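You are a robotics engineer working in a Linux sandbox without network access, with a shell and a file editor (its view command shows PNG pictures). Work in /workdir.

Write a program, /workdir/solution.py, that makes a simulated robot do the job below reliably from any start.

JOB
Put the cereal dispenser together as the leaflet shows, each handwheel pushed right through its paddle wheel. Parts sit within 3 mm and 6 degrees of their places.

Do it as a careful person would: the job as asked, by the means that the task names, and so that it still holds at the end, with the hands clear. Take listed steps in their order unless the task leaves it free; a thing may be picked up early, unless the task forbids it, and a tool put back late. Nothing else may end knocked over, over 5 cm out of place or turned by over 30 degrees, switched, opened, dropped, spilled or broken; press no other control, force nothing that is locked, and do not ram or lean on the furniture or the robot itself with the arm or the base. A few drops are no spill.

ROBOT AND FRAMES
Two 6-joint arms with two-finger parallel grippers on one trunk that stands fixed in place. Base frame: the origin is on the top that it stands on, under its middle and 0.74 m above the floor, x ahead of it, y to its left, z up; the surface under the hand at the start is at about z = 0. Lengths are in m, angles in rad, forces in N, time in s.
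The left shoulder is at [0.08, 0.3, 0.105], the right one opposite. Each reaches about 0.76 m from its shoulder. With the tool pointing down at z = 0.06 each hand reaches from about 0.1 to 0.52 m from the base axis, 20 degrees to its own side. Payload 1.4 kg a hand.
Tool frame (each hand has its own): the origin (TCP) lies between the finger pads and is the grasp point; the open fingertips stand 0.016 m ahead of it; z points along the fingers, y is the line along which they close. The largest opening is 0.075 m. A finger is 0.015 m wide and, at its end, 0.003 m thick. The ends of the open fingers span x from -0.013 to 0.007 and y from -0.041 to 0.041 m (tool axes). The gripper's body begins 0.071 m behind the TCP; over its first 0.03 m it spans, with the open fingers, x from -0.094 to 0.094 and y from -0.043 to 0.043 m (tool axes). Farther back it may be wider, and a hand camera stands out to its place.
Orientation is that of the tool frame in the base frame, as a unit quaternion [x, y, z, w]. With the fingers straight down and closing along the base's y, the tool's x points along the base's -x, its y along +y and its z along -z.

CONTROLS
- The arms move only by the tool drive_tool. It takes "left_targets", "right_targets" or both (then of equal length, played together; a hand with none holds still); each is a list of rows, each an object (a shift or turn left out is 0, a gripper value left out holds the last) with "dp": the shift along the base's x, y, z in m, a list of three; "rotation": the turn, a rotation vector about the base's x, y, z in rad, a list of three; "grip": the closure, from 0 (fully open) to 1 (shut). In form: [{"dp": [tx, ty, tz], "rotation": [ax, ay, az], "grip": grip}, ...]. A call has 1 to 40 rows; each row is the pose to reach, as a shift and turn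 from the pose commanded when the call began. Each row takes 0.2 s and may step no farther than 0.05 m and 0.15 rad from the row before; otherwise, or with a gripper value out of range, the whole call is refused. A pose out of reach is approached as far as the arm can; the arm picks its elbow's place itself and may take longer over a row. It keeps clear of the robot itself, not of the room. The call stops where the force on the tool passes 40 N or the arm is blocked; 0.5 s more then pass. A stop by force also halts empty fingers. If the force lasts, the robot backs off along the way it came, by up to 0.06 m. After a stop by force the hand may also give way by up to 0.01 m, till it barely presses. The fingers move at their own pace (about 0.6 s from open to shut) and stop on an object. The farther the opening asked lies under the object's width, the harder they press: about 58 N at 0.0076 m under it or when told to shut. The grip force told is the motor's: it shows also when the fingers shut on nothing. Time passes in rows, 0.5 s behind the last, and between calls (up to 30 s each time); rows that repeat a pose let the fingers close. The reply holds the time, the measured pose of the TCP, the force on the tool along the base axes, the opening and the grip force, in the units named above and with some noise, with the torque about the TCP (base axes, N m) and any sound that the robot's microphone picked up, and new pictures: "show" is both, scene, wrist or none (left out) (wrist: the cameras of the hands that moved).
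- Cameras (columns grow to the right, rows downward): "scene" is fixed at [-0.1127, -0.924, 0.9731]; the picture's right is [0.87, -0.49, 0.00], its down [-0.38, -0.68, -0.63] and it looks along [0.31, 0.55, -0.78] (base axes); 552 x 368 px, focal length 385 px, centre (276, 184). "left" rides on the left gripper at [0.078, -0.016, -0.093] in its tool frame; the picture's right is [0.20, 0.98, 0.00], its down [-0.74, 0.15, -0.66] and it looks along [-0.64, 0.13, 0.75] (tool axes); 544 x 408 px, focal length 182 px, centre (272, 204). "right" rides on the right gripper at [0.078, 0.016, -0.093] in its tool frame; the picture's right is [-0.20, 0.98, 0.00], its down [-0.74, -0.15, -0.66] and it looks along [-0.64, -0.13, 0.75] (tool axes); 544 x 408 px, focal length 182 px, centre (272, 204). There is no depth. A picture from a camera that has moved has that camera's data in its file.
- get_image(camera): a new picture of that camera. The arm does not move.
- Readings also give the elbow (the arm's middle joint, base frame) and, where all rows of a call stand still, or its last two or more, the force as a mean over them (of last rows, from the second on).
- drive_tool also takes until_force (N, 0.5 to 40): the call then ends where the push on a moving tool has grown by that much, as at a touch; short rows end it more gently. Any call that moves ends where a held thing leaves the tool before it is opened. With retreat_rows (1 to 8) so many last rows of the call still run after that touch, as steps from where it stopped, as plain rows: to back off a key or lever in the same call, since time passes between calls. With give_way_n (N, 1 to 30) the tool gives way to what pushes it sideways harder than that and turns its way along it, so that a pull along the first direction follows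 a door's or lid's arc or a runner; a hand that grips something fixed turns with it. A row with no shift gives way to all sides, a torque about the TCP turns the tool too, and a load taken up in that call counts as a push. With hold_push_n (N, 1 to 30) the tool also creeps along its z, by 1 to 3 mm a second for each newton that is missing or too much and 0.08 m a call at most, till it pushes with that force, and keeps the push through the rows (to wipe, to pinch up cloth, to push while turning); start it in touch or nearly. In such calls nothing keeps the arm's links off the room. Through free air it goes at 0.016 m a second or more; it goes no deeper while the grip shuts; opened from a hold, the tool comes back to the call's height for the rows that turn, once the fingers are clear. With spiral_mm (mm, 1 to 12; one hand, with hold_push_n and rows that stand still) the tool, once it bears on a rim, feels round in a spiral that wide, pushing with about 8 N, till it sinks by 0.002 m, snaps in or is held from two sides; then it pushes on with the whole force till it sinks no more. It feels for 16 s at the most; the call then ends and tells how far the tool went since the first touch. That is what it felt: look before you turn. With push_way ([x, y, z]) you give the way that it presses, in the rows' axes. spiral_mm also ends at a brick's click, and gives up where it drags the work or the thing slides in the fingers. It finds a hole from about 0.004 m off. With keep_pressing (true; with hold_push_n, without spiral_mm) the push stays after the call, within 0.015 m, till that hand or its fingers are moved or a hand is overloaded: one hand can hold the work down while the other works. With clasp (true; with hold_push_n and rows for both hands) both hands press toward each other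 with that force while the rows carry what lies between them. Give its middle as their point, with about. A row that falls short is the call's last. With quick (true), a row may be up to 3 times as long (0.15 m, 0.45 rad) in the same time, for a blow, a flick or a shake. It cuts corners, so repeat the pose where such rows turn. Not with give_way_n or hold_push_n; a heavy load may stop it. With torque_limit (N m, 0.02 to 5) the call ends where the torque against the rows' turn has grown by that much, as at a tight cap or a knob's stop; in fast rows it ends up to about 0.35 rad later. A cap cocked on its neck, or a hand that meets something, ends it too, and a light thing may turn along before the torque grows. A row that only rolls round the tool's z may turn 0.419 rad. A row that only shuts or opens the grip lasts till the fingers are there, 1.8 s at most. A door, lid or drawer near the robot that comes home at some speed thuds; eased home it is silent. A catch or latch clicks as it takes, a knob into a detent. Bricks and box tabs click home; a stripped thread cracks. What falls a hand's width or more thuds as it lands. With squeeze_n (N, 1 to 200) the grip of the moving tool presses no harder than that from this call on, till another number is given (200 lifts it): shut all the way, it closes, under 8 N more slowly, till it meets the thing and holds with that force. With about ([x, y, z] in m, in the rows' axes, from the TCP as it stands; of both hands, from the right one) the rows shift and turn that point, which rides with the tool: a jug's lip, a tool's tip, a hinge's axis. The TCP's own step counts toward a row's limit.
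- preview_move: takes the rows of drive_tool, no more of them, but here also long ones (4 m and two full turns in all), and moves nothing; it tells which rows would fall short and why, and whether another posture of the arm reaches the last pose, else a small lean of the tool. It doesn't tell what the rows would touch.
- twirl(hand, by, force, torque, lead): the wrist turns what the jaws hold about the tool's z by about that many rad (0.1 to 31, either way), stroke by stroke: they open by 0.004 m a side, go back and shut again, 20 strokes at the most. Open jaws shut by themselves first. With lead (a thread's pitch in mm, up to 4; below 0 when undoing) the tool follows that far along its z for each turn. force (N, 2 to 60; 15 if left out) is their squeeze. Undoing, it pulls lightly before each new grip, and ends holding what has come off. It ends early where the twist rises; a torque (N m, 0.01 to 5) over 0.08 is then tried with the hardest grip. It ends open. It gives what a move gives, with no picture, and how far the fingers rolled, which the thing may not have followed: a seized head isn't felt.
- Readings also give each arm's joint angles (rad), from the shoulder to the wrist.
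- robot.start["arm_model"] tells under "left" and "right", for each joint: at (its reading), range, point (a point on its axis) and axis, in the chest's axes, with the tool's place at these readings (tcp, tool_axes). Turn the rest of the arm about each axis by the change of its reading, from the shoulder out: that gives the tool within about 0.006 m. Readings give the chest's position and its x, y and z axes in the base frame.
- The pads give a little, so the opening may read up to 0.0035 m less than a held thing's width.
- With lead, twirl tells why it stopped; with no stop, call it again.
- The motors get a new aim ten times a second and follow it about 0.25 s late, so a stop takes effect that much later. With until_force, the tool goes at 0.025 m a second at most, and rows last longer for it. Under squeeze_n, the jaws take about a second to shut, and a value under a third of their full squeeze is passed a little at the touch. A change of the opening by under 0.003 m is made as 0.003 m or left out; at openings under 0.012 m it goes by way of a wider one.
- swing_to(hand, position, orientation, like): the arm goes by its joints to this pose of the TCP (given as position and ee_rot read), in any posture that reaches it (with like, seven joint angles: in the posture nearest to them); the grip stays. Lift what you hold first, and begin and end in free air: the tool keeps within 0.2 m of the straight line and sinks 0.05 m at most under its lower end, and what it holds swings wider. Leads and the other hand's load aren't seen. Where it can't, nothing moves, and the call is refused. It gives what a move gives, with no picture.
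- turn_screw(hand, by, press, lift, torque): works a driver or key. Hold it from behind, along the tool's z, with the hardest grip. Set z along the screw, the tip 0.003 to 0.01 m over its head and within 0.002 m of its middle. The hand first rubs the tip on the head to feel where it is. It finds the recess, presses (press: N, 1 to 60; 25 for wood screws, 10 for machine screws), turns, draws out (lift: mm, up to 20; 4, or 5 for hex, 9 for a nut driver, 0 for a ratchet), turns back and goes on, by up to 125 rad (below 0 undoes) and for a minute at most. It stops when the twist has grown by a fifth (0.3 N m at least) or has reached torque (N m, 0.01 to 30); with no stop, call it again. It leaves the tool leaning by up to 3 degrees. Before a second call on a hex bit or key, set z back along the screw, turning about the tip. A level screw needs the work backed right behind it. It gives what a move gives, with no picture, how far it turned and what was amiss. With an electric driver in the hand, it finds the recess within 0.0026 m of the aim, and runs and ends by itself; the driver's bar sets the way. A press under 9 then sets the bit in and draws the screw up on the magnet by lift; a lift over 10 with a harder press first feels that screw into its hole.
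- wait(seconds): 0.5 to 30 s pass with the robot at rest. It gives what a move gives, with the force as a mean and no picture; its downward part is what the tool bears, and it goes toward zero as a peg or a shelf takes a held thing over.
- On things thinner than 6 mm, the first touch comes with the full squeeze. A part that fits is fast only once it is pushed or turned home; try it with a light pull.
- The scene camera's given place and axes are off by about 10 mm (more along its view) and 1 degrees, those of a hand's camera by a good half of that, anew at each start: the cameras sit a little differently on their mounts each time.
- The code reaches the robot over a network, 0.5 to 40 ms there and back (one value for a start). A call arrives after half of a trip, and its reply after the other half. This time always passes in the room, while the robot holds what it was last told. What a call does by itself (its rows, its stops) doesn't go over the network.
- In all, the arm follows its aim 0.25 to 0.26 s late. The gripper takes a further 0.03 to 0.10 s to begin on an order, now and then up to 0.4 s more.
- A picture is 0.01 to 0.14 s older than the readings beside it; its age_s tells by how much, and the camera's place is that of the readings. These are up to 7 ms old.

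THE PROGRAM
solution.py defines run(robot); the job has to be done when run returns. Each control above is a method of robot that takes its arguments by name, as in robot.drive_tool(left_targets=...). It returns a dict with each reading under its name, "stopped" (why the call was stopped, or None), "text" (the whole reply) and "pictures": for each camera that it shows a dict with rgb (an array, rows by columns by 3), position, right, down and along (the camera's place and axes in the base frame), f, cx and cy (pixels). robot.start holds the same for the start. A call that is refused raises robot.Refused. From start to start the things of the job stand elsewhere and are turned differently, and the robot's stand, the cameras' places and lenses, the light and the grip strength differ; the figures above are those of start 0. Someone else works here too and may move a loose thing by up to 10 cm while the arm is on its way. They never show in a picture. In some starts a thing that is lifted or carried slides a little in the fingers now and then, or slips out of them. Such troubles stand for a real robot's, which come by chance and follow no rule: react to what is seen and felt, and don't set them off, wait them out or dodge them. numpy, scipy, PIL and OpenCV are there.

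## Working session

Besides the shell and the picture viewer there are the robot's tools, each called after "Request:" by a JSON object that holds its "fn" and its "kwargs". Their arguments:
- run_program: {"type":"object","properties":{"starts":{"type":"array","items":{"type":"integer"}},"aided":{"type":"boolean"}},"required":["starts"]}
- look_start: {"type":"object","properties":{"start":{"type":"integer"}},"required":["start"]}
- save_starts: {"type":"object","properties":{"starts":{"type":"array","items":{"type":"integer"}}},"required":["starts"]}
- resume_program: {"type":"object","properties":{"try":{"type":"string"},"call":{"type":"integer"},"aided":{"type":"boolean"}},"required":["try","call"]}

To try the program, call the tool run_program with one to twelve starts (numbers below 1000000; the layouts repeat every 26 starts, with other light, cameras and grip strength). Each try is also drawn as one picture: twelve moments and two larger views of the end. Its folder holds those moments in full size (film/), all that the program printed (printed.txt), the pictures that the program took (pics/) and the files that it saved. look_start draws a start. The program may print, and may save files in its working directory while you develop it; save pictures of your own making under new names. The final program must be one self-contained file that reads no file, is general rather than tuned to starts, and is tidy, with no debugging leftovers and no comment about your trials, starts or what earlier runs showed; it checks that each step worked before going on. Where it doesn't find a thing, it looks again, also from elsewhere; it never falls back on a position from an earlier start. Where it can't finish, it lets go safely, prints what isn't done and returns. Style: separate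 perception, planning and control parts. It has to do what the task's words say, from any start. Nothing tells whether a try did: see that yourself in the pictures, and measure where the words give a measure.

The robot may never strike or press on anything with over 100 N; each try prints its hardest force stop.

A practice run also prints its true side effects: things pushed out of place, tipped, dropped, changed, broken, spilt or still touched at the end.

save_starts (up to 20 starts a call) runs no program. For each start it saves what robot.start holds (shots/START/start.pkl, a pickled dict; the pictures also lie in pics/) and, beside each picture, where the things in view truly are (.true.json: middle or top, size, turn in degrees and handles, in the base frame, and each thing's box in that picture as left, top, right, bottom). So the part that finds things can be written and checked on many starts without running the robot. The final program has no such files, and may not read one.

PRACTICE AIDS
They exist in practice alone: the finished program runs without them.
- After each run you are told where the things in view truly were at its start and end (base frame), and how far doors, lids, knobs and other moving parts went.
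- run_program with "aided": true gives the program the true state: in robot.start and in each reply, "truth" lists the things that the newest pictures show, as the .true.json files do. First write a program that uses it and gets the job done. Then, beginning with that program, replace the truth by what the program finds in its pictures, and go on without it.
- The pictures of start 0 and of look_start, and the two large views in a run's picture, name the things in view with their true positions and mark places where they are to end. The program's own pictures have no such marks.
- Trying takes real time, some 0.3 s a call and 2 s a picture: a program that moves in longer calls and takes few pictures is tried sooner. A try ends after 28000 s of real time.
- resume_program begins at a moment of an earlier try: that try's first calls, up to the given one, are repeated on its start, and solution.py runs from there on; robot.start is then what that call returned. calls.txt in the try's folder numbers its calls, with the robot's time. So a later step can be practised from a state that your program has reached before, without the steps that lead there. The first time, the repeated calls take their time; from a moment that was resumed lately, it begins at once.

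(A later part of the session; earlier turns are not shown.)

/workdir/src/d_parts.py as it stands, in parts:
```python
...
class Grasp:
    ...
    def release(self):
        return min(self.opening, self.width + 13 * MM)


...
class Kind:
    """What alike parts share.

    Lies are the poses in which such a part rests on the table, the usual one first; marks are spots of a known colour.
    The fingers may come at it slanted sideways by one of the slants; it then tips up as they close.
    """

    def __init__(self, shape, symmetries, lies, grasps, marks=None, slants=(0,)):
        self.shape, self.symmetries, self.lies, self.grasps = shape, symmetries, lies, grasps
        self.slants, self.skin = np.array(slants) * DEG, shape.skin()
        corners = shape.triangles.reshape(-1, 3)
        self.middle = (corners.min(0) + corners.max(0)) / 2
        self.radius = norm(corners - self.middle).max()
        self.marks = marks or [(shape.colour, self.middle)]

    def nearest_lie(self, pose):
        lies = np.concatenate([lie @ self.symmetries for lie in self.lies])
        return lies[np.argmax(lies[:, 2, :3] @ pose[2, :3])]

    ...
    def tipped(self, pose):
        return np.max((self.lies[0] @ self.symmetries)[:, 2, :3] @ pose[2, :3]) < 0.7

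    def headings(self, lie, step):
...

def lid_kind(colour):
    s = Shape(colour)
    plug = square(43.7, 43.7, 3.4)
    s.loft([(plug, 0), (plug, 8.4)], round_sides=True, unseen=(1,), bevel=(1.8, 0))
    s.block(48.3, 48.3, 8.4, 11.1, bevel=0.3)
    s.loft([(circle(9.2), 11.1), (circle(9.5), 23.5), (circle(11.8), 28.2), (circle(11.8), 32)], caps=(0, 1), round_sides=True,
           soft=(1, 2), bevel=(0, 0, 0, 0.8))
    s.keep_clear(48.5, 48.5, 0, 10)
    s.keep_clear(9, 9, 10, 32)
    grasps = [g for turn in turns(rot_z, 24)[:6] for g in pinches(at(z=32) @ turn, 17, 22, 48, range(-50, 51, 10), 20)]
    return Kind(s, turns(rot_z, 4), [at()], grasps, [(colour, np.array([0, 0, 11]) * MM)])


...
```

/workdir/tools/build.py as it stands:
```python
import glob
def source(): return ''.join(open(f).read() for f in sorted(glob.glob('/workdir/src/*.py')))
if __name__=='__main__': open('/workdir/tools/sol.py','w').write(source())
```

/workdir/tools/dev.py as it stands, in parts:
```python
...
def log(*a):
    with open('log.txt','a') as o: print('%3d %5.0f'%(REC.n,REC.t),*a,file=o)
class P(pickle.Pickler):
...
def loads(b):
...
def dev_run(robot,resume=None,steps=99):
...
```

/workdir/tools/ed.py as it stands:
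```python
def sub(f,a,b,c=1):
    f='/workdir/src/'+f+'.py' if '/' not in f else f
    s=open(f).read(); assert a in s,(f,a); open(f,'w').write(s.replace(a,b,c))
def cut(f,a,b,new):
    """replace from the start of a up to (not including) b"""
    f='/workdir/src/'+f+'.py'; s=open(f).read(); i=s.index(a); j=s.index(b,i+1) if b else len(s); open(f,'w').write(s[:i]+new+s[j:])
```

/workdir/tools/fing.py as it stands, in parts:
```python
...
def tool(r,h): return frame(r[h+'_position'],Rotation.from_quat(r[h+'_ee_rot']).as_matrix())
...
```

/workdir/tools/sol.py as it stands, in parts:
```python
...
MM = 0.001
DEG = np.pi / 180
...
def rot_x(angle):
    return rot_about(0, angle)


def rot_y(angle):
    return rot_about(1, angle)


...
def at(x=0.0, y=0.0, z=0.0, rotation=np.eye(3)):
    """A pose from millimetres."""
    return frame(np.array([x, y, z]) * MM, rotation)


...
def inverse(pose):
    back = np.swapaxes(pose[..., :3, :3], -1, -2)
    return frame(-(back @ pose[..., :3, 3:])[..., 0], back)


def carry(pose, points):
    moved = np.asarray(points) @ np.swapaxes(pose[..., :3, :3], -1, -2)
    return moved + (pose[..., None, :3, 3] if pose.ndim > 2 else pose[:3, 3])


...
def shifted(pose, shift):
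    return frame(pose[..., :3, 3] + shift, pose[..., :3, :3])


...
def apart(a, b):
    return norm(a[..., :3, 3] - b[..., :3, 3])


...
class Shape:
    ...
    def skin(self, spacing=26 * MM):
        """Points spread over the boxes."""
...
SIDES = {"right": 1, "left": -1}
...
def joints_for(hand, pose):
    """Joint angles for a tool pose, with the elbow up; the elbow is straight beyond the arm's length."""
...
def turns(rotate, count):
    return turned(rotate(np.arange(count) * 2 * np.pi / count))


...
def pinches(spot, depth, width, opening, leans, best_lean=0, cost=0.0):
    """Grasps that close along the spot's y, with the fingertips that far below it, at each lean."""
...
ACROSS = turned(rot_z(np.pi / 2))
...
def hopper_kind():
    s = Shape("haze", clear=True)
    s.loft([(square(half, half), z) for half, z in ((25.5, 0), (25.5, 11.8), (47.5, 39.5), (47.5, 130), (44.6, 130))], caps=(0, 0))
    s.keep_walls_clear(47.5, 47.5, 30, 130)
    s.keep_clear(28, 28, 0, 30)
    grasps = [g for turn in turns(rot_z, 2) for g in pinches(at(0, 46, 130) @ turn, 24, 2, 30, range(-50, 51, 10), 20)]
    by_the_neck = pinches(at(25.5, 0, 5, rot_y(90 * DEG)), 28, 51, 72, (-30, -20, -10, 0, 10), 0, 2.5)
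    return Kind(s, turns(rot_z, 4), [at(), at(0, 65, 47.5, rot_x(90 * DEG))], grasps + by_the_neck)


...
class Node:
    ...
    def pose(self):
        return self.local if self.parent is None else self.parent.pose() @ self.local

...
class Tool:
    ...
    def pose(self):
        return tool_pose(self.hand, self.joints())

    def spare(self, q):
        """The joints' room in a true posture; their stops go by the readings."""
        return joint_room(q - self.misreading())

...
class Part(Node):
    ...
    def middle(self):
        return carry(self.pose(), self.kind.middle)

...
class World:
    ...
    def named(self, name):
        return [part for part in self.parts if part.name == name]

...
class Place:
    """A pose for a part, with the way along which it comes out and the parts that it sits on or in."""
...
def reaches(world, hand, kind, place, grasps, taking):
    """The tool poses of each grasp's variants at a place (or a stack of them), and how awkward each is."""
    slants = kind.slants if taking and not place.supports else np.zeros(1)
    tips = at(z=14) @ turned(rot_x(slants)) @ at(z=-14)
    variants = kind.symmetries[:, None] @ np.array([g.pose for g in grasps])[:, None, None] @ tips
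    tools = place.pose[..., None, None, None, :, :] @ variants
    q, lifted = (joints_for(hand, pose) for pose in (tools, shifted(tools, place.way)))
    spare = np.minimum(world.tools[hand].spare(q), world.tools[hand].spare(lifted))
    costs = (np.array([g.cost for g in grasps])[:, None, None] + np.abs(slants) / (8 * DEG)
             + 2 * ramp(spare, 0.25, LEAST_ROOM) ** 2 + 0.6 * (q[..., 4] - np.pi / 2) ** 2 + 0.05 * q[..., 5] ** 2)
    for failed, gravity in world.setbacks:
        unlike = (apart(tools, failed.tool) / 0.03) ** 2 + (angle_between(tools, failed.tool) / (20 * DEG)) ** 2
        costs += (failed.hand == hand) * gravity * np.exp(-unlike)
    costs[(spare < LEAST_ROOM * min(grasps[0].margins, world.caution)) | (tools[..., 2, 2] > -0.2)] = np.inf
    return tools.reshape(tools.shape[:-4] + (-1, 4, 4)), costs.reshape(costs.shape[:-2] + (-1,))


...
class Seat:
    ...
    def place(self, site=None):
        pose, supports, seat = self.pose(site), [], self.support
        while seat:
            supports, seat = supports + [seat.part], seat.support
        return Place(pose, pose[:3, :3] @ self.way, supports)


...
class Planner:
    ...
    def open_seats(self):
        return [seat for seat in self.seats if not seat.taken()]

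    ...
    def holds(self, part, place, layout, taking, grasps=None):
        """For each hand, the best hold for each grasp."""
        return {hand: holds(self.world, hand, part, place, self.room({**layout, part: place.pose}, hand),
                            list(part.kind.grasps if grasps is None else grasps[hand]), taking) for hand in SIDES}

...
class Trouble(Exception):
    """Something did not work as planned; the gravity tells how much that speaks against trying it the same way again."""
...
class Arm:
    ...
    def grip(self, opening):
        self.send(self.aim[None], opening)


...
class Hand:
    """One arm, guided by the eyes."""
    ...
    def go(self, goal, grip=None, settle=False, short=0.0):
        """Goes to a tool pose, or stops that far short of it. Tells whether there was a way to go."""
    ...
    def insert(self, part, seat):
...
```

```bash
cd /workdir; export OMP_NUM_THREADS=1 OPENBLAS_NUM_THREADS=1; python3 - <<'E'
exec(open('/workdir/tools/ed.py').read())
sub('d_parts',"""    by_the_neck = pinches(at(25.5, 0, 5, rot_y(90 * DEG)), 28, 51, 72, (-30, -20, -10, 0, 10), 0, 2.5)
""","""    neck = at(25.5, 0, 0, rot_y(90 * DEG))
    by_the_neck = (pinches(neck @ at(-5), 28, 51, 72, (-30, -20, -10, 0, 10), 0, 2.5)
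                   + pinches(neck @ ACROSS @ ACROSS, 28, 51, 72, (20, 30, 40), 40, 2.5))
""")
E
python3 tools/build.py; python3 - <<'E'
import sys; sys.path.insert(0,'tools')
from sol import *
for g in hopper_kind().grasps[-8:]:
    print(g.pose[:3,0].round(2),g.pose[:3,2].round(2),(g.pose[:3,3]/MM).round(1),(carry(g.pose,np.array([(6,0,16),(-3,0,16),(-11,0,11),(-29,0,-11),(6,0,-10)])*MM)/MM).round(0)[:,[0,2]].tolist())
E
(timeout 550 python3 tools/tipsim.py hopper 1 24 1 > /tmp/tipS.txt 2>&1 &) ; timeout 550 python3 tools/tipsim.py hopper 1 24 0 > /tmp/tipN.txt 2>&1; sleep 15; paste /tmp/tipN.txt /tmp/tipS.txt | expand -t 62
```

```text
[0.5  0.   0.87] [-0.87  0.    0.5 ] [12.9  0.   1.9] [[2.0, 15.0], [-2.0, 7.0], [-2.0, -2.0], [8.0, -29.0], [25.0, 2.0]]
[0.34 0.   0.94] [-0.94  0.    0.34] [13.6  0.   3.2] [[1.0, 14.0], [-2.0, 6.0], [-1.0, -3.0], [14.0, -28.0], [25.0, 5.0]]
[0.17 0.   0.98] [-0.98  0.    0.17] [13.8  0.   4.6] [[-1.0, 13.0], [-2.0, 4.0], [1.0, -4.0], [20.0, -26.0], [25.0, 9.0]]
[-0.  0.  1.] [-1.  0. -0.] [13.5  0.   6. ] [[-2.0, 12.0], [-2.0, 3.0], [3.0, -5.0], [24.0, -23.0], [24.0, 12.0]]
[-0.17  0.    0.98] [-0.98  0.   -0.17] [14.3  0.   7.4] [[-2.0, 11.0], [-1.0, 2.0], [5.0, -5.0], [30.0, -19.0], [23.0, 15.0]]
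[-0.34 -0.   -0.94] [-0.94  0.    0.34] [14.6 -0.  -3.7] [[-2.0, -4.0], [1.0, 5.0], [8.0, 10.0], [35.0, 20.0], [22.0, -13.0]]
[-0.5  -0.   -0.87] [-0.87  0.    0.5 ] [14.4 -0.  -4.9] [[-2.0, -2.0], [2.0, 6.0], [10.0, 10.0], [38.0, 15.0], [20.0, -15.0]]
[-0.64 -0.   -0.77] [-0.77  0.    0.64] [13.6 -0.  -5.9] [[-2.0, -0.0], [3.0, 7.0], [12.0, 10.0], [41.0, 9.0], [17.0, -17.0]]
14 (0.46,-0.42, 113) ho~R15 hoR5 1s                            7 (0.35,-0.39, 121) ho~R11 hoR6 2s
14 (0.26,-0.47,  83) ho~R14 hoR4 1s                           16 (0.38,-0.10, 151) ho>L7* hoR1 1s
 9 (0.43,-0.56,  53) ho~R17 hoR6 1s                           16 (0.20,-0.43, -43) ho>R9 hoR1 2s
 2 (0.19,0.08, 116) ho~L13 hoL6 2s                             0 (0.46,-0.38,-109) STUCK 1s
 3 (0.36,-0.38,-174) ho~R10 hoR5 2s                           16 (0.33,-0.12,  95) ho~L13 hoR4 1s
 2 (0.29,-0.40,  52) ho~R16 hoR5 1s                            3 (0.45,-0.31,-134) ho~R16 ho>R6 hoR1 3s
 1 (0.48,-0.33, -40) hoR4 0s                                   5 (0.33,-0.10,  25) ho~R12 hoR4 2s
 9 (0.15,-0.19,  10) ho~R11 hoR4 2s                            9 (0.24,-0.07, -18) ho~R12 hoR4 2s
13 (0.34,0.04, -83) ho>L7 hoR1 1s                             16 (0.50,-0.44,  27) ho~R16* ho>R7 hoR1 2s
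 9 (0.43,-0.56, 140) STUCK 6s                                  7 (0.31,-0.42,  -1) STUCK 1s
 7 (0.28,0.03,-135) STUCK 1s                                   2 (0.40,-0.10,-166) ho~R16 hoL6 3s
 6 (0.36,-0.49,  93) ho~R15 hoR5 1s                           14 (0.53,-0.46, 180) STUCK 1s
16 (0.48,-0.56,  85) ho~R15* ho>R7 hoR1 2s                    16 (0.19,-0.14,  -7) ho~R11 hoR4 2s
 2 (0.46,-0.35, 155) ho~R11 hoR4 2s                            7 (0.31,0.02,-105) ho>R7 hoR1 1s
14 (0.34,-0.08,  98) ho~L13 hoR4 1s                            7 (0.15,-0.03,-163) ho~R15* ho>L7 hoR1 4s
 5 (0.35,-0.13,-104) hoR4 0s                                   7 (0.24,0.04,-142) STUCK 1s
 5 (0.45,-0.45, 138) ho~R15 hoR5 1s                            3 (0.31,-0.39, -17) hoR6* 1s
 7 (0.17,-0.34,  36) STUCK 1s                                  3 (0.41,-0.18,-175) ho~R12 hoR5 2s
13 (0.22,0.03, -46) ho~R12 ho>R5 hoR1 3s                       7 (0.17,-0.02,-141) STUCK 1s
13 (0.10,-0.09,  98) STUCK 1s                                 hopper ok 14 of 24
 3 (0.36,-0.43,  67) ho~R15 hoR5 1s                           
 6 (0.13,-0.14, -84) hoR4 1s                                  
hopper ok 18 of 24                                            
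```

```bash
cd /workdir; cat > solution.py <<'E'
exec(open('/workdir/tools/dev.py').read())
def run(robot): dev_run(robot,('071_start350',423),99)
E
grep -n "CHECKPOINT" runs/071_start350/log.txt | tail -5
```

```text
449:388   823 CHECKPOINT 
489:423   900 CHECKPOINT 
491:424   900 CHECKPOINT 
496:430   917 CHECKPOINT 
501:437   940 CHECKPOINT 
```

Request:
{"fn": "resume_program", "kwargs": {"try": "071_start350", "call": 423, "aided": true}}

```text
start 350: the program ran to its end; ended at 980 s after 26 calls; force stops 0; side effects: none; picture: runs/072_start350/film.png
truly, at the start (base frame, m): dispenser stand middle [0.275, -0.195, 0.065], turned -81.0 degrees; crumb tray middle [0.16, -0.705, 0.01], turned -32.0 degrees; dispenser bridge middle [0.297, 0.307, 0.006], turned 11.0 degrees; dispenser chute middle [0.2, 0.01, 0.033], turned -92.0 degrees; paddle wheel middle [0.102, 0.061, 0.019], turned -82.0 degrees; orange handwheel middle [0.217, 0.162, 0.017], turned -90.0 degrees; cereal hopper middle [0.325, 0.015, 0.065], turned -90.0 degrees; orange hopper lid middle [0.348, 0.152, 0.016], turned -108.0 degrees; dispenser chute middle [0.138, -0.383, 0.033], turned -76.0 degrees; paddle wheel middle [0.161, -0.467, 0.019], turned -95.0 degrees; green handwheel middle [0.217, -0.562, 0.017], turned -90.0 degrees; cereal hopper middle [0.325, -0.418, 0.065], turned -95.0 degrees; green hopper lid middle [0.361, -0.536, 0.016], turned -94.0 degrees; dispenser leaflet middle [0.599, 0.146, 0.133], turned -87.0 degrees
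truly, at the end (base frame, m): dispenser stand middle [0.316, -0.19, 0.065], turned -84.0 degrees; crumb tray middle [0.315, -0.191, 0.026], turned 96.0 degrees; dispenser bridge middle [0.317, -0.19, 0.116], turned -84.0 degrees; dispenser chute middle [0.311, -0.131, 0.139], turned -84.0 degrees; paddle wheel middle [0.312, -0.131, 0.157], turned 97.0 degrees; orange handwheel middle [0.3, -0.133, 0.157], turned -84.0 degrees; cereal hopper middle [0.506, -0.616, 0.048], turned 122.0 degrees; orange hopper lid middle [0.348, 0.152, 0.016], turned -108.0 degrees; dispenser chute middle [0.324, -0.25, 0.139], turned -84.0 degrees; paddle wheel middle [0.325, -0.25, 0.157], turned -84.0 degrees; green handwheel middle [0.313, -0.251, 0.157], turned -84.0 degrees; cereal hopper middle [0.325, -0.418, 0.065], turned -95.0 degrees; green hopper lid middle [0.361, -0.536, 0.016], turned -94.0 degrees
Not done, or not in its place: hopper, hopper, orange lid, green lid.
```

```bash
cd /workdir; export OMP_NUM_THREADS=1 OPENBLAS_NUM_THREADS=1; head -12 runs/072_start350/log.txt | cut -c1-200; cat tools/cp.py | head -20; python3 - <<'E'
exec(open('/workdir/tools/dev.py').read())
job=loads(open('runs/071_start350/cp_430.pkl','rb').read()); W=job.world; P=job.planner
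job=loads(open('runs/071_start350/cp_423.pkl','rb').read()); W=job.world; P=job.planner
for p in W.named('hopper'): print(p.known,p.pose().round(2),p.middle(),p.times_moved)
p=P.open_seats()[0].part
for hand in SIDES:
    gs=p.kind.grasps
    tools,c=reaches(W,hand,p.kind,Place(p.pose()),gs,True)
    print(hand,c.min(-1).round(1))
    q=joints_for(hand,tools[-8:]); 
    for k in range(8):
        v=np.argmin(tools[-8+k][:,2,2]); print((q[k,v]/DEG).round(),W.tools[hand].spare(q[k,v]).round(2))
E
```

```text
423     0 CHECKPOINT 
424     0  look scene 
424     0 CHECKPOINT 
426   905 FOUND hopper right [ 484. -633.   48.] T [443.5 144.4  48. ] yaw 206 tilt 90 z [0.0, 0.095] bel [-1. -3.  1.] st [0.316, -0.19]
426   905  look right  +ho 0.44/142
429   916  look left 
430   916  look scene 
430   916 CHECKPOINT 
433   928 FOUND hopper right [ 484. -633.   47.] T [443.5 144.4  48. ] yaw 206 tilt 90 z [0.0, 0.095] bel [-1. -3.  1.] st [0.316, -0.19]
433   928  look right  +ho 0.45/138
436   940  look left 
439   950  look right 
exec(open('/workdir/tools/dev.py').read())
def cp(run,n):
    job=loads(open(min(glob.glob(f'/workdir/runs/{run}*/cp_{n}.pkl'),key=len),'rb').read()); return job,job.world,job.planner
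True [[ 0.12 -0.99  0.01  0.31]
 [ 0.99  0.12  0.   -0.43]
 [-0.    0.01  1.   -0.  ]
 [ 0.    0.    0.    1.  ]] [ 0.31 -0.43  0.06] 0
True [[-0.49  0.01  0.87  0.43]
 [ 0.87 -0.    0.49 -0.67]
 [ 0.    1.   -0.01  0.05]
 [ 0.    0.    0.    1.  ]] [ 0.49 -0.63  0.05] 0
right [inf inf inf inf inf inf inf inf inf inf inf inf inf inf inf inf inf inf inf inf inf inf inf inf inf inf inf inf inf inf]
[-58.  60.  40.  79.  60.  93.] -0.02
[-55.  62.  31.  86.  70.  96.] -0.1
[-52.  69.  14.  96.  80.  99.] -0.25
[-49.  68.  14.  98.  90. 102.] -0.25
[-45.  68.  14. 101. 100. 105.] -0.25
[-47.  68.  14.  94.  71. -75.] -0.25
[-50.  68.  14.  93.  61. -78.] -0.25
[-53.  62.  28.  85.  51. -81.] -0.12
left [inf inf inf inf inf inf inf inf inf inf inf inf inf inf inf inf inf inf inf inf inf inf inf inf inf inf inf inf inf inf]
[ 75.  82.  14.  93. 119. -73.] -0.23
[ 74.  81.  14.  91. 109. -76.] -0.23
[ 73.  80.  14.  89.  99. -78.] -0.23
[ 71.  79.  14.  87.  90. -79.] -0.23
[ 69.  79.  14.  86.  80. -81.] -0.23
[ 70.  79.  14.  91. 109. 100.] -0.23
[ 72.  79.  14.  94. 119. 103.] -0.23
[ 73.  80.  14.  97. 128. 106.] -0.23
```

```bash
cd /workdir; export OMP_NUM_THREADS=1 OPENBLAS_NUM_THREADS=1; cat > tools/tip2.py <<'E'
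import sys,os
sys.path.insert(0,'/workdir/tools')
import sol
from sol import *
base=sol.hopper_kind; V=os.environ['V']
def hk():
    k=base(); g=list(k.grasps)
    if 'L' in V: k.slants=np.array((0,-8,8,-16,16))*DEG
    if 'S' in V: g+=[x for turn in turns(rot_z,2) for side in(-1,1) for x in pinches(at(0,46,130)@turn@at(side*15),16,2,30,(side*60,side*70,-side*60,-side*70),20,1.0)]
    k.grasps=g; return k
sol.hopper_kind=hk
exec(open('/workdir/tools/tipsim.py').read())
E
for V in 0 L S LS; do (V=$V timeout 280 python3 tools/tip2.py hopper 1 50 2 > /tmp/tip$V.txt 2>&1 &) ; if [ $V = L -o $V = LS ]; then sleep 200; fi; done; sleep 30; for V in 0 L S LS; do echo $V $(grep -c STUCK /tmp/tip$V.txt) $(tail -1 /tmp/tip$V.txt); done; paste /tmp/tip0.txt /tmp/tipL.txt /tmp/tipS.txt | grep STUCK | expand -t 50
```

```text
0 7 9 (0.17,-0.07, -1) ho~R12 hoR4 6s
L 3 9 (0.17,-0.07, -1) ho~R11 hoR3 7s
S 3 5 (0.19,-0.10, 118) ho>L6 hoR1 1s
LS 1 14 (0.51,-0.41, 165) ho~R12 hoR4 5s
 2 (0.32,-0.33,  61) STUCK 1s                      2 (0.32,-0.33,  61) STUCK 1s                      2 (0.32,-0.33,  61) STUCK 2s
 9 (0.21,-0.13, 160) STUCK 1s                      9 (0.21,-0.13, 160) ho>L8 hoR1 1s                 9 (0.21,-0.13, 160) ho~L20 hoR4 3s
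 7 (0.33,-0.38,  73) STUCK 1s                      7 (0.33,-0.38,  73) ho~R18* hoR6 3s               7 (0.33,-0.38,  73) STUCK 1s
16 (0.12,-0.48,  16) STUCK 1s                     16 (0.12,-0.48,  16) STUCK 1s                     16 (0.12,-0.48,  16) hoR10* 1s
14 (0.51,-0.41, 165) STUCK 1s                     14 (0.51,-0.41, 165) ho~R12 hoR4 3s               14 (0.51,-0.41, 165) STUCK 1s
 3 (0.50,-0.52,-129) STUCK 2s                      3 (0.50,-0.52,-129) hoR6* 3s                     
 2 (0.36,-0.35,  30) STUCK 2s                      2 (0.36,-0.35,  30) STUCK 2s                     
```

```bash
cd /workdir; sleep 60; wc -l /tmp/tip0.txt /tmp/tipL.txt /tmp/tipS.txt /tmp/tipLS.txt; grep -c STUCK /tmp/tip{0,L,S,LS}.txt; pgrep -f tip2 | wc -l; cat src/g_sight.py
```

```text
  24 /tmp/tip0.txt
  24 /tmp/tipL.txt
  26 /tmp/tipS.txt
  24 /tmp/tipLS.txt
  98 total
/tmp/tip0.txt:7
/tmp/tipL.txt:3
/tmp/tipS.txt:5
/tmp/tipLS.txt:1
0


# ======================================================================================
# Perception: following and finding the parts in a picture
# ======================================================================================

TABLE_LOW, TABLE_HIGH = np.array([-0.06, -0.92]), np.array([0.6, 0.41])
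LEAFLET_X, LEAFLET_Y = 0.47, -0.25
FIT_FLOOR, FINGER_FLOOR = spread(0.2, 0.12), spread(0.5, 1.0)
STRAYS = {"held": [spread((3, 0.4, 3), (0.7, 5, 0.7)), spread((7, 1, 7), (2.5, 14, 2.5))],
          "lying": [spread((3, 3, 0.3), (0.3, 0.3, 3)), spread((10, 10, 0.3), (0.3, 0.3, 10))],
          "seated": [spread(2, 3), spread(6, 8)]}
ENOUGH_SUPPORT = {"haze": 0.3, "steel": 0.33}


def open_table(spots):
    """Whether places on the table are clear of the robot's trunk and of where the leaflet stands."""
    behind = (spots[..., 0] > LEAFLET_X) & (spots[..., 1] > LEAFLET_Y)
    return np.all((spots > TABLE_LOW) & (spots < TABLE_HIGH), -1) & (norm(spots) > 0.07) & ~behind


def convincing(fit, strictness=1.0):
    enough = ENOUGH_SUPPORT.get(fit.shape.colour, 0.33) * strictness
    return fit.size >= 14 and fit.support >= enough and not fit.unproven.any()


class Sight:
    """One picture, from the scene camera or a hand's."""

    def __init__(self, world, name, picture):
        self.world, self.name, self.view, self.camera = world, name, View(picture), world.cameras[name]
        self.tool = world.tools.get(name)
        self.fits = {}

    def seen(self, pose):
        return inverse(self.camera.pose()) @ pose

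    def calibrate_mount(self):
        """Learns from the fingers' outline how the camera sits on its gripper; it is least sure along its view."""
        believed, fingers = self.camera.local, finger_shape(self.name, self.tool.opening)
        held = [Screen(part.kind.shape, self.seen(part.pose())) for part in self.world.known() if part.parent is self.tool]
        deviation = np.sqrt(np.diag(self.world.belief.covariance)[self.camera.slots][2])
        tries = []
        for depth in (0, -1.8, 1.8) if deviation > 3 * MM else (0,):
            self.camera.local = believed @ frame(depth * deviation * UP)
            twists = self.tool.twists() - adjoint(self.camera.local) @ self.camera.twists()
            doubt = self.world.belief.doubt(twists, FINGER_FLOOR)
            tries.append((Fit(self.view, fingers, inverse(self.camera.local), doubt, held), self.camera.local, twists))
        fit, local, twists = max(tries, key=lambda entry: entry[0].evidence)
        self.camera.local = local if convincing(fit, 1.3) else believed
        if convincing(fit, 1.3):
            self.world.belief.learn(twists, fit, FINGER_FLOOR)
        return fit

    def mask_robot(self, cell=4):
        view, balls = self.view, []
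        for hand, tool in self.world.tools.items():
            centres, radii = arm_balls(hand, tool.joints(), tool.opening)
            balls += list(np.c_[centres, radii + 9 * MM][-len(LINK_RADII) if hand == self.name else 0:])
            balls += [np.r_[arm_chain(hand, tool.joints())[0][1], 0.075], np.r_[arm_root(hand) - 0.06 * UP, 0.055]]
        centres, radii = carry(self.seen(at()), np.array(balls)[:, :3]), np.array(balls)[:, 3]
        rays = unit(view.rays(np.mgrid[0:view.size[0]:cell, 0:view.size[1]:cell].T + cell / 2)).astype(np.float32)
        along = rays @ centres.T.astype(np.float32)
        touched = (along > 0) & (along ** 2 > norm(centres) ** 2 - radii ** 2) & (norm(centres) > 1.05 * radii)
        depths = np.where(touched, along * rays[..., 2:], 9.0).min(-1).astype(np.float32)
        depths = cv2.resize(depths, view.size, interpolation=cv2.INTER_NEAREST)
        if self.tool:
            gripper = np.zeros(depths.shape, np.uint8)
            view.paint(gripper, carry(inverse(self.camera.local), finger_shape(self.name, self.tool.opening).triangles), 1)
            depths[cv2.dilate(gripper, np.ones((3, 3), np.uint8)) > 0] = 0
        view.cover_with(depths)

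    def in_view(self, part):
        """Roughly how many pixels across the part looks, or 0 if it is out of the picture."""
        middle = carry(self.seen(part.pose()), part.kind.middle)
        slack = np.arcsin(min(part.kind.radius / norm(middle), 1))
        inside = np.all(np.arctan2(np.abs(middle[:2]), middle[2]) < np.arctan(self.view.size / 2 / self.view.f) + slack)
        return 2 * self.view.f * slack * inside

    def screens(self, part):
        mine = carry(self.seen(part.pose()), part.kind.middle)
        found = []
        for other in self.world.known():
            pose = self.seen(other.pose())
            middle = carry(pose, other.kind.middle)
            gap = norm(unit(middle) - unit(mine)) - other.kind.radius / norm(middle) - part.kind.radius / norm(mine)
            if other is not part and gap < 0.1 and not (part.kind.shape.clear and other.kind is part.kind and other.parent is None):
                found.append(Screen(other.kind.shape, pose))
        return found

    def errors(self, part):
        """The twist of a part against the camera for each of the belief's errors."""
        return part.twists() - adjoint(inverse(self.seen(part.pose()))) @ self.camera.twists()

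    def fit(self, part, stray=np.zeros(6), aligned=False):
        doubt = self.world.belief.doubt(self.errors(part), FIT_FLOOR) + part.looseness(stray)
        fit = Fit(self.view, part.kind.shape, self.seen(part.pose()), doubt, self.screens(part), aligned)
        fit.unproven &= not part.seated()
        return fit

    def learn(self, part, fit):
        self.world.belief.learn(self.errors(part), fit, FIT_FLOOR)
        self.fits[part] = fit
        part.credit += fit.evidence
        if self.tool:
            part.misses, part.sightings = 0, part.sightings + 1
        if part.name == "chute" and not part.seated():
            self.check_holes(part)

    def check_holes(self, chute):
        """A chute looks alike from all four sides but for the holes in two walls, which break their even shading."""
        pose = self.seen(chute.pose())
        screens = [Screen(chute.kind.shape, pose)] + self.screens(chute)
        x, z = np.mgrid[-14:15:2, -10:11:2].reshape(2, -1)
        core, smooth = np.hypot(x, z) < 5, np.c_[x ** 0, x, z, x * x, x * z, z * z]
        for k, turn in enumerate(turns(rot_z, 4)):
            for face, rough, weight in ((29.1, 0.06, 1.0), (25.8, 0.13, 0.4)):
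                spots = carry(pose @ turn, np.c_[x, np.full(len(x), face), HOLE_Z + z] * MM)
                shown, pixels = self.view.shows(spots), self.view.pixels(spots)
                for screen in screens:
                    shown[shown] = ~screen.hides(spots[shown])
                sharpness = np.linalg.svd(np.linalg.lstsq(smooth[:, :3], pixels, rcond=None)[0][1:])[1][1]
                if shown[core].all() and shown.mean() > 0.7 and sharpness > 0.22:
                    shades = self.view.sample(self.view.logs, pixels)
                    uneven = norm(shades - smooth @ np.linalg.lstsq(smooth[shown], shades[shown], rcond=None)[0])[core]
                    vote = 2 * ramp(np.log(np.sqrt(np.mean(uneven ** 2)) / rough + 1e-6), -0.6, 0.6) - 1
                    chute.holes_seen += (-1) ** k * vote * weight * min(sharpness / 0.6, 1)
        if chute.holes_seen < 0:
            chute.turn_axes(ACROSS)
            chute.holes_seen *= -1

    def strays(self, part, fit):
        """Ways in which a part may have moved: its pose against its parent, the doubt of that, and how unlikely it is."""
        here, (near, far) = part.local, STRAYS["held" if part.held() else "seated" if part.parent else "lying"]
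        found = [(here, near, 1), (here, far, 2)] + [(part.home, 0.4 * near, 1)] * part.seated()
        if part.held():
            down = unit(-part.parent.pose()[2, :3] * [1, 0, 1])
            found += [(shifted(here, down * slide * MM), 0.4 * near, 1) for slide in (4, 8)]
        if part.held() and not convincing(fit):
            found += [(turned(rot_y(angle * DEG)) @ here, far, 3) for angle in (-50, -25, 25, 50)]
        if fit.support > 0.2 and (part.held() or not part.kind.shape.clear):
            slides = [here @ frame(axis * slide * MM) for axis in np.eye(3)[fit.unproven] for slide in range(-96, 97, 12)]
            fixed = 1 if part.held() else 2
            found += [(pose, near, 2) for pose in slides if abs(pose[fixed, 3] - here[fixed, 3]) < 0.3 * apart(pose, here)]
        return found

    def track_stray(self, part, fit):
        """Takes the part to have moved if that suits the picture clearly better, along the unproven axes if there are any."""
        merit = (lambda tried: tried.proofs[fit.unproven].min()) if fit.unproven.any() else lambda tried: tried.evidence
        here = part.local
        best, least = (here, np.zeros(6)), max(merit(fit), 0)
        for part.local, stray, unlikely in self.strays(part, fit):
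            if part.parent is None and apart(part.local, here) > 0.02 and not self.world.has_room(part):
                continue
            moved = self.fit(part, stray)
            same_size = min(fit.size / max(moved.size, 1), 1) if convincing(fit, 1.15) else 1
            weighed = (same_size * merit(moved) - 1 - 2 * unlikely) / (1 + 0.12 * unlikely)
            if convincing(moved, 1.15) and moved.size > (80 if part.kind.shape.clear else 30) and weighed > least:
                best, least = (part.local, stray), weighed
        part.local = best[0]
        part.loosen(best[1])
        return self.fit(part) if best[1].any() else fit

    def follow(self, part, watched):
        """Corrects the belief by where the part shows. A watched one, or a loose one that fits badly, may have moved."""
        fit = self.fit(part)
        plain, poor = fit.size > 40 and fit.contour.share_seen > 0.45, not convincing(fit, 1.15)
        if part.seated():
            doubted = watched and (part.suspect or not self.world.bears(part)) and (poor or not part.kind.shape.clear)
        else:
            doubted = watched or plain and poor
        if doubted:
            fit = self.track_stray(part, fit)
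        if self.tool:
            part.belied = fit.size > 40 and not convincing(fit, 0.7)
        if convincing(fit, 0.88 if part.seated() and part.kind.shape.clear and fit.size > 150 else 1.0):
            self.learn(part, fit)
        elif plain:
            part.misses += 1
            part.credit -= 0.2 * fit.size
        return fit

    def unexplained(self, colour, part):
        """The pixels of this colour that belong to neither the robot nor another known part."""
        taken = (self.view.cover < 0.25).astype(np.uint8)
        for other in self.world.known():
            if other is not part and other in self.fits and (other.kind is part.kind or not other.kind.shape.clear):
                self.view.paint(taken, carry(self.seen(other.pose()), other.kind.shape.triangles), 1)
        taken = cv2.dilate(taken, np.ones((5, 5), np.uint8))
        return (self.view.colours[colour] > 0.5) & (taken == 0) & (self.view.cover > 8)

    def on_table(self, pixels, height):
        pose = self.camera.pose()
        rays = self.view.rays(pixels) @ pose[:3, :3].T
        return pose[:3, 3] + rays * ((height - pose[2, 3]) / np.minimum(rays[..., 2:], -1e-3))

    def seeds(self, part, colour, height):
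        """Places at that height over the table where a patch of the colour shows."""
        mask = self.unexplained(colour, part)
        spots = self.on_table(np.c_[columns, rows], height)[:, :2]
        mask[rows, columns] = open_table(spots)
        scale = lambda spot: self.view.f / carry(self.seen(at()), spot)[..., 2].clip(0.05)
        if colour == "haze":
            grid = np.mgrid[0.08:0.57:0.045, -0.8:0.35:0.045, height:1:9].reshape(3, -1).T
            grid = grid[self.view.shows(carry(self.seen(at()), grid)) & (scale(grid) > 270) & open_table(grid[:, :2])]
            pixels = self.view.pixels(carry(self.seen(at()), grid))
            if not len(grid):
                return []
            filled = self.view.sample(cv2.blur(mask.astype(np.float32), (21, 21)), pixels)
            return [grid[k] for k in np.argsort(-filled)[:24] if filled[k] > 0.25]
        _, _, stats, centres = cv2.connectedComponentsWithStats(mask.astype(np.uint8))
        spots = self.on_table(centres[1:], height)
        areas = stats[1:, cv2.CC_STAT_AREA] / scale(spots) ** 2
        fitting = (areas > 1e-4) & (areas < 6 * part.kind.radius ** 2) & (stats[1:, cv2.CC_STAT_AREA] > 15)
        return [spots[k] for k in np.argsort(-areas) if fitting[k]][:6]

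    def guesses(self, part, lies):
        """Poses in which the part might lie by the patches of its colour, the likeliest first."""
        kind, ranked = part.kind, []
        step = np.clip(0.012 / kind.radius, 6 * DEG, 20 * DEG)
        for lie in lies:
            for colour, mark in kind.marks:
                mark = carry(lie, mark)
                for seed in self.seeds(part, colour, mark[2]):
                    distance = carry(self.seen(at()), seed)[2]
                    shifts = shift_grid(np.clip(self.view.f * min(0.5 * kind.radius, 0.03) / distance, 5, 40), 9)
                    best = (0.0, None)
                    for yaw in kind.headings(lie, step):
                        pose = frame(seed - rot_z(yaw) @ mark, rot_z(yaw)) @ lie
                        contour = Contour(self.view, kind.shape, self.seen(pose), [], 50)
                        if contour.share_seen > 0.3 and len(contour.points) > 10:
                            scores = contour.likeness(shifts) / np.sqrt(contour.length.sum())
                            if scores.max() > best[0]:
                                pixel = self.view.pixels(carry(self.seen(at()), seed)) + shifts[scores.argmax()]
                                best = (scores.max(), shifted(pose, self.on_table(pixel, mark[2]) - seed))
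                    if best[1] is not None:
                        ranked.append(best)
        return [pose for _, pose in sorted(ranked, key=lambda guess: -guess[0])]

    def find(self, part, lies):
        """Looks all over the picture for a part that is not where it was believed to be."""
        best, before = None, (part.parent, part.local, part.known, part.misses, self.world.belief.covariance.copy())
        for guess in self.guesses(part, lies)[:2 + len(lies)]:
            part.lay(guess, 8, 6)
            mistaken = not self.tool and any(kind is part.kind and apart(pose, guess) < 0.04 for kind, pose in self.world.bare_spots)
            if not mistaken and self.world.has_room(part):
                fit = self.fit(part, aligned=True)
                likely = convincing(fit, 1.2) and fit.contour.share_seen > 0.3
                if likely and open_table((self.camera.pose() @ fit.pose)[:2, 3]) and (best is None or fit.evidence > best[0].evidence):
                    best = (fit, guess)
        part.parent, part.local, part.known, part.misses, self.world.belief.covariance = before
        if best:
            part.lay(best[1], 100, 30)
            part.sightings = part.credit = part.holes_seen = 0
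            self.learn(part, best[0])
        return best is not None


class Eyes:
    """Takes pictures and keeps the belief about the parts up to date."""

    def __init__(self, robot, world):
        self.robot, self.world, self.views = robot, world, {}

    def would_show(self, hand, tool, parts):
        """How much of each of these parts' edges a hand's camera would see from a tool pose."""
        mount = self.world.cameras[hand].local
        poses = {part: inverse(mount) @ (part.local if part.parent is self.world.tools[hand] else inverse(tool) @ part.pose())
                 for part in self.world.known() if part.parent or part in parts}
        screens = {part: Screen(part.kind.shape, pose) for part, pose in poses.items()}
        return np.array([Contour(self.views[hand], part.kind.shape, poses[part],
                                 [screens[other] for other in screens if other is not part], 40).length.sum() for part in parts])

    def look(self, camera, watched=()):
        return self.study(camera, self.robot.get_image(camera=camera)["pictures"][camera], watched)

    def study(self, camera, picture, watched=()):
        sight = Sight(self.world, camera, picture)
        if sight.tool:
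            sight.calibrate_mount()
        sight.mask_robot()
        self.views[camera] = sight.view
        faint = lambda part: part.kind.shape.colour in ENOUGH_SUPPORT
        for part in sorted(self.world.known(), key=lambda part: (part in watched, faint(part), -sight.in_view(part))):
            if sight.in_view(part) > 15 and (sight.tool or not part.kind.shape.clear):
                sight.follow(part, part in watched)
        absent = set()
        for part in sorted(self.world.parts, key=lambda part: (faint(part), not part.known)):
            if any(other.parent is part for other in sight.fits):
                part.misses = 0
            astray = part.known and part.misses and part.parent is None and part not in sight.fits
            if (astray or not part.known) and (sight.tool or not part.kind.shape.clear):
                if part.kind in absent or not sight.find(part, part.kind.lies if part.fallen else part.kind.lies[:1]):
                    absent.add(part.kind)
                    if part.known and part.misses > 1 and sight.tool:
                        self.world.forget(part)
        self.world.drop_doubles()
        return sight
```

```bash
cd /workdir; export OMP_NUM_THREADS=1 OPENBLAS_NUM_THREADS=1; python3 - <<'E'
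exec(open('/workdir/tools/ed.py').read())
cut('d_parts',"    neck = at(25.5","def lid_kind",'''    neck = at(25.5, 0, 0, rot_y(90 * DEG))
    rescues = [g for turn in turns(rot_z, 2) for g in pinches(at(0, 46, 130) @ turn @ at(15), 16, 2, 30, (60, 70), 20, 1.0)]
    rescues += pinches(neck @ at(-5), 28, 51, 72, range(-30, 11, 10), 0, 2.5)
    rescues += pinches(neck @ ACROSS @ ACROSS, 28, 51, 72, (20, 30, 40), 40, 2.5)
    return Kind(s, turns(rot_z, 4), [at(), at(0, 65, 47.5, rot_x(90 * DEG))], grasps, rescues=rescues)


''')
sub('d_parts','''    The fingers may come at it slanted sideways by one of the slants; it then tips up as they close.
    """

    def __init__(self, shape, symmetries, lies, grasps, marks=None, slants=(0,)):
        self.shape, self.symmetries, self.lies, self.grasps = shape, symmetries, lies, grasps
        self.slants, self.skin = np.array(slants) * DEG, shape.skin()
''','''    The fingers may come at it slanted sideways by one of the slants; it then tips up as they close. Rescues are
    further grasps for a part that has fallen over.
    """

    def __init__(self, shape, symmetries, lies, grasps, marks=None, slants=(0,), rescues=()):
        self.shape, self.symmetries, self.lies, self.grasps, self.rescues = shape, symmetries, lies, grasps, rescues
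        self.slants, self.skin = slants, shape.skin()
''')
sub('d_parts','''        return np.max((self.lies[0] @ self.symmetries)[:, 2, :3] @ pose[2, :3]) < 0.7
''','''        return np.max(pose[..., 2, :3] @ (self.lies[0] @ self.symmetries)[:, 2, :3].T) < 0.7

    def grasps_at(self, pose):
        return [*self.grasps, *self.rescues] if self.tipped(pose) else self.grasps

    def slants_at(self, pose):
        return np.array((0, -8, 8, -16, 16) if self.tipped(pose) else self.slants) * DEG
''')
sub('k_plan',"slants = kind.slants if taking","slants = kind.slants_at(place.pose) if taking")
sub('k_plan',"list(part.kind.grasps if grasps is None","list(part.kind.grasps_at(place.pose) if grasps is None")
E
python3 tools/build.py; grep -n "tipped\|\.slants" src/*.py | cut -c1-170
(timeout 400 python3 tools/tipsim.py chute 1 20 2 > /tmp/tipS.txt 2>&1 &) ; timeout 400 python3 tools/tipsim.py hopper 1 26 2 > /tmp/tipN.txt 2>&1; paste /tmp/tipN.txt /tmp/tipS.txt | expand -t 62
```

```text
src/d_parts.py:46:        self.slants, self.skin = slants, shape.skin()
src/d_parts.py:63:    def tipped(self, pose):
src/d_parts.py:67:        return [*self.grasps, *self.rescues] if self.tipped(pose) else self.grasps
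src/d_parts.py:70:        return np.array((0, -8, 8, -16, 16) if self.tipped(pose) else self.slants) * DEG
src/k_plan.py:26:    slants = kind.slants_at(place.pose) if taking and not place.supports else np.zeros(1)
src/k_plan.py:56:        if part.kind.tipped(place.pose):
src/k_plan.py:316:        lies = kind.lies[:1] + [kind.nearest_lie(part.pose())] * int(kind.tipped(part.pose()))
src/n_handle.py:170:            tipped = corner @ at(*sides * outward, height, rot_x(-slopes[1]) @ rot_y(slopes[0])) @ inverse(corner)
src/n_handle.py:171:            self.arm.glide([seat.pose() @ tipped @ inverse(part.local)], step=2 * MM, tail=2, free=False)
13 (0.29,-0.00, -81) hoR6 0s                                  13 (0.18,-0.21,  36) ch~R19* chR3 5s
 2 (0.32,-0.33,  61) STUCK 1s                                 13 (0.20,-0.37,  61) ho>R2 chR6 1s
16 (0.25,-0.04,  73) ho>R10 hoR1 3s                           16 (0.22,-0.13, -10) ch>R7 chR0 2s
 9 (0.21,-0.13, 160) ho>L8 hoR1 1s                             9 (0.39,-0.48,  -1) ho>R3 chR9 2s
 3 (0.16,-0.14,  -5) ho>R9 hoR1 7s                             1 (0.18,-0.27,-144) ch>L11* chR0 3s
 7 (0.22,-0.39,-117) ho~R11 hoR5 3s                            7 (0.13,-0.05, 121) chL7 2s
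 5 (0.18,-0.13, 109) ho>L7 hoR1 1s                             6 (0.23,-0.13,  37) STUCK 2s
 9 (0.18,-0.12,  88) ho>R8 hoR1 1s                             2 (0.15,-0.13, -18) STUCK 2s
13 (0.22,0.01, 153) ho>L7 hoR1 1s                              7 (0.16,0.04,-175) pa>R4 chL7 4s
16 (0.29,-0.10, -67) ho>L7 hoR1 1s                             0 (0.03,-0.12, 173) STUCK 1s
 9 (0.37,-0.53, 100) ho~R14 hoR4 2s                            5 (0.11,-0.13, -48) ch>R11* chR0 2s
 3 (0.40,-0.01,-146) ho>R9 hoR2 1s                            13 (0.14,-0.46, -21) pa>R3 chR4 2s
16 (0.40,-0.12, -22) ho~R12 hoR4 3s                           13 (0.19,-0.03, -76) ch>L7 chR0 2s
 7 (0.13,0.03, 172) ho>L10 hoR2 1s                             7 (0.18,0.01,-138) chL7 1s
13 (0.21,0.09,  49) hoR5 0s                                    1 (0.27,-0.39,  32) chR7 1s
 0 (0.32,-0.12,-139) hoR5 0s                                   7 (0.14,-0.41,  76) chR4 0s
 2 (0.27,-0.37, -30) hoR6 1s                                   1 (0.21,-0.45,-125) STUCK 1s
 7 (0.33,-0.38,  73) ho~R18* hoR6 2s                           2 (0.15,-0.18,-156) chR4 1s
16 (0.12,-0.48,  16) ho>R13 hoR1 1s                           13 (0.24,-0.41,  72) ho>R2 ch~R13 chR3 7s
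14 (0.51,-0.41, 165) ho~R12 hoR4 3s                           
hopper ok 19 of 26                                            
```

```bash
cd /workdir; cat > tools/dropsol.py <<'E'
exec(open('/workdir/tools/dev.py').read())
def inject(robot,names):
    rng=np.random.default_rng(int(abs(robot.start['left_position'][0]*1e4+robot.start['right_position'][2]*1e5))); left=list(names); near=Hand.carry_near
    def carry_near(self,part,place):
        if part.name in left:
            left.remove(part.name); goal=shifted(place.pose,place.way)@inverse(part.local)
            self.go(goal,short=rng.uniform(.35,.7)*apart(goal,self.tool.pose()))
            log('DROP',part.name,(part.middle()/MM).round())
            self.arm.grip(part.grasp.release()); self.arm.grip(part.grasp.release()); self.arm.grip(0.0)
            raise Trouble('dropped on purpose')
        near(self,part,place)
    Hand.carry_near=carry_near
def run(robot):
    inject(robot,['hopper']); dev_run(robot)
E
cp tools/dropsol.py solution.py
```

```text
(no output)
```

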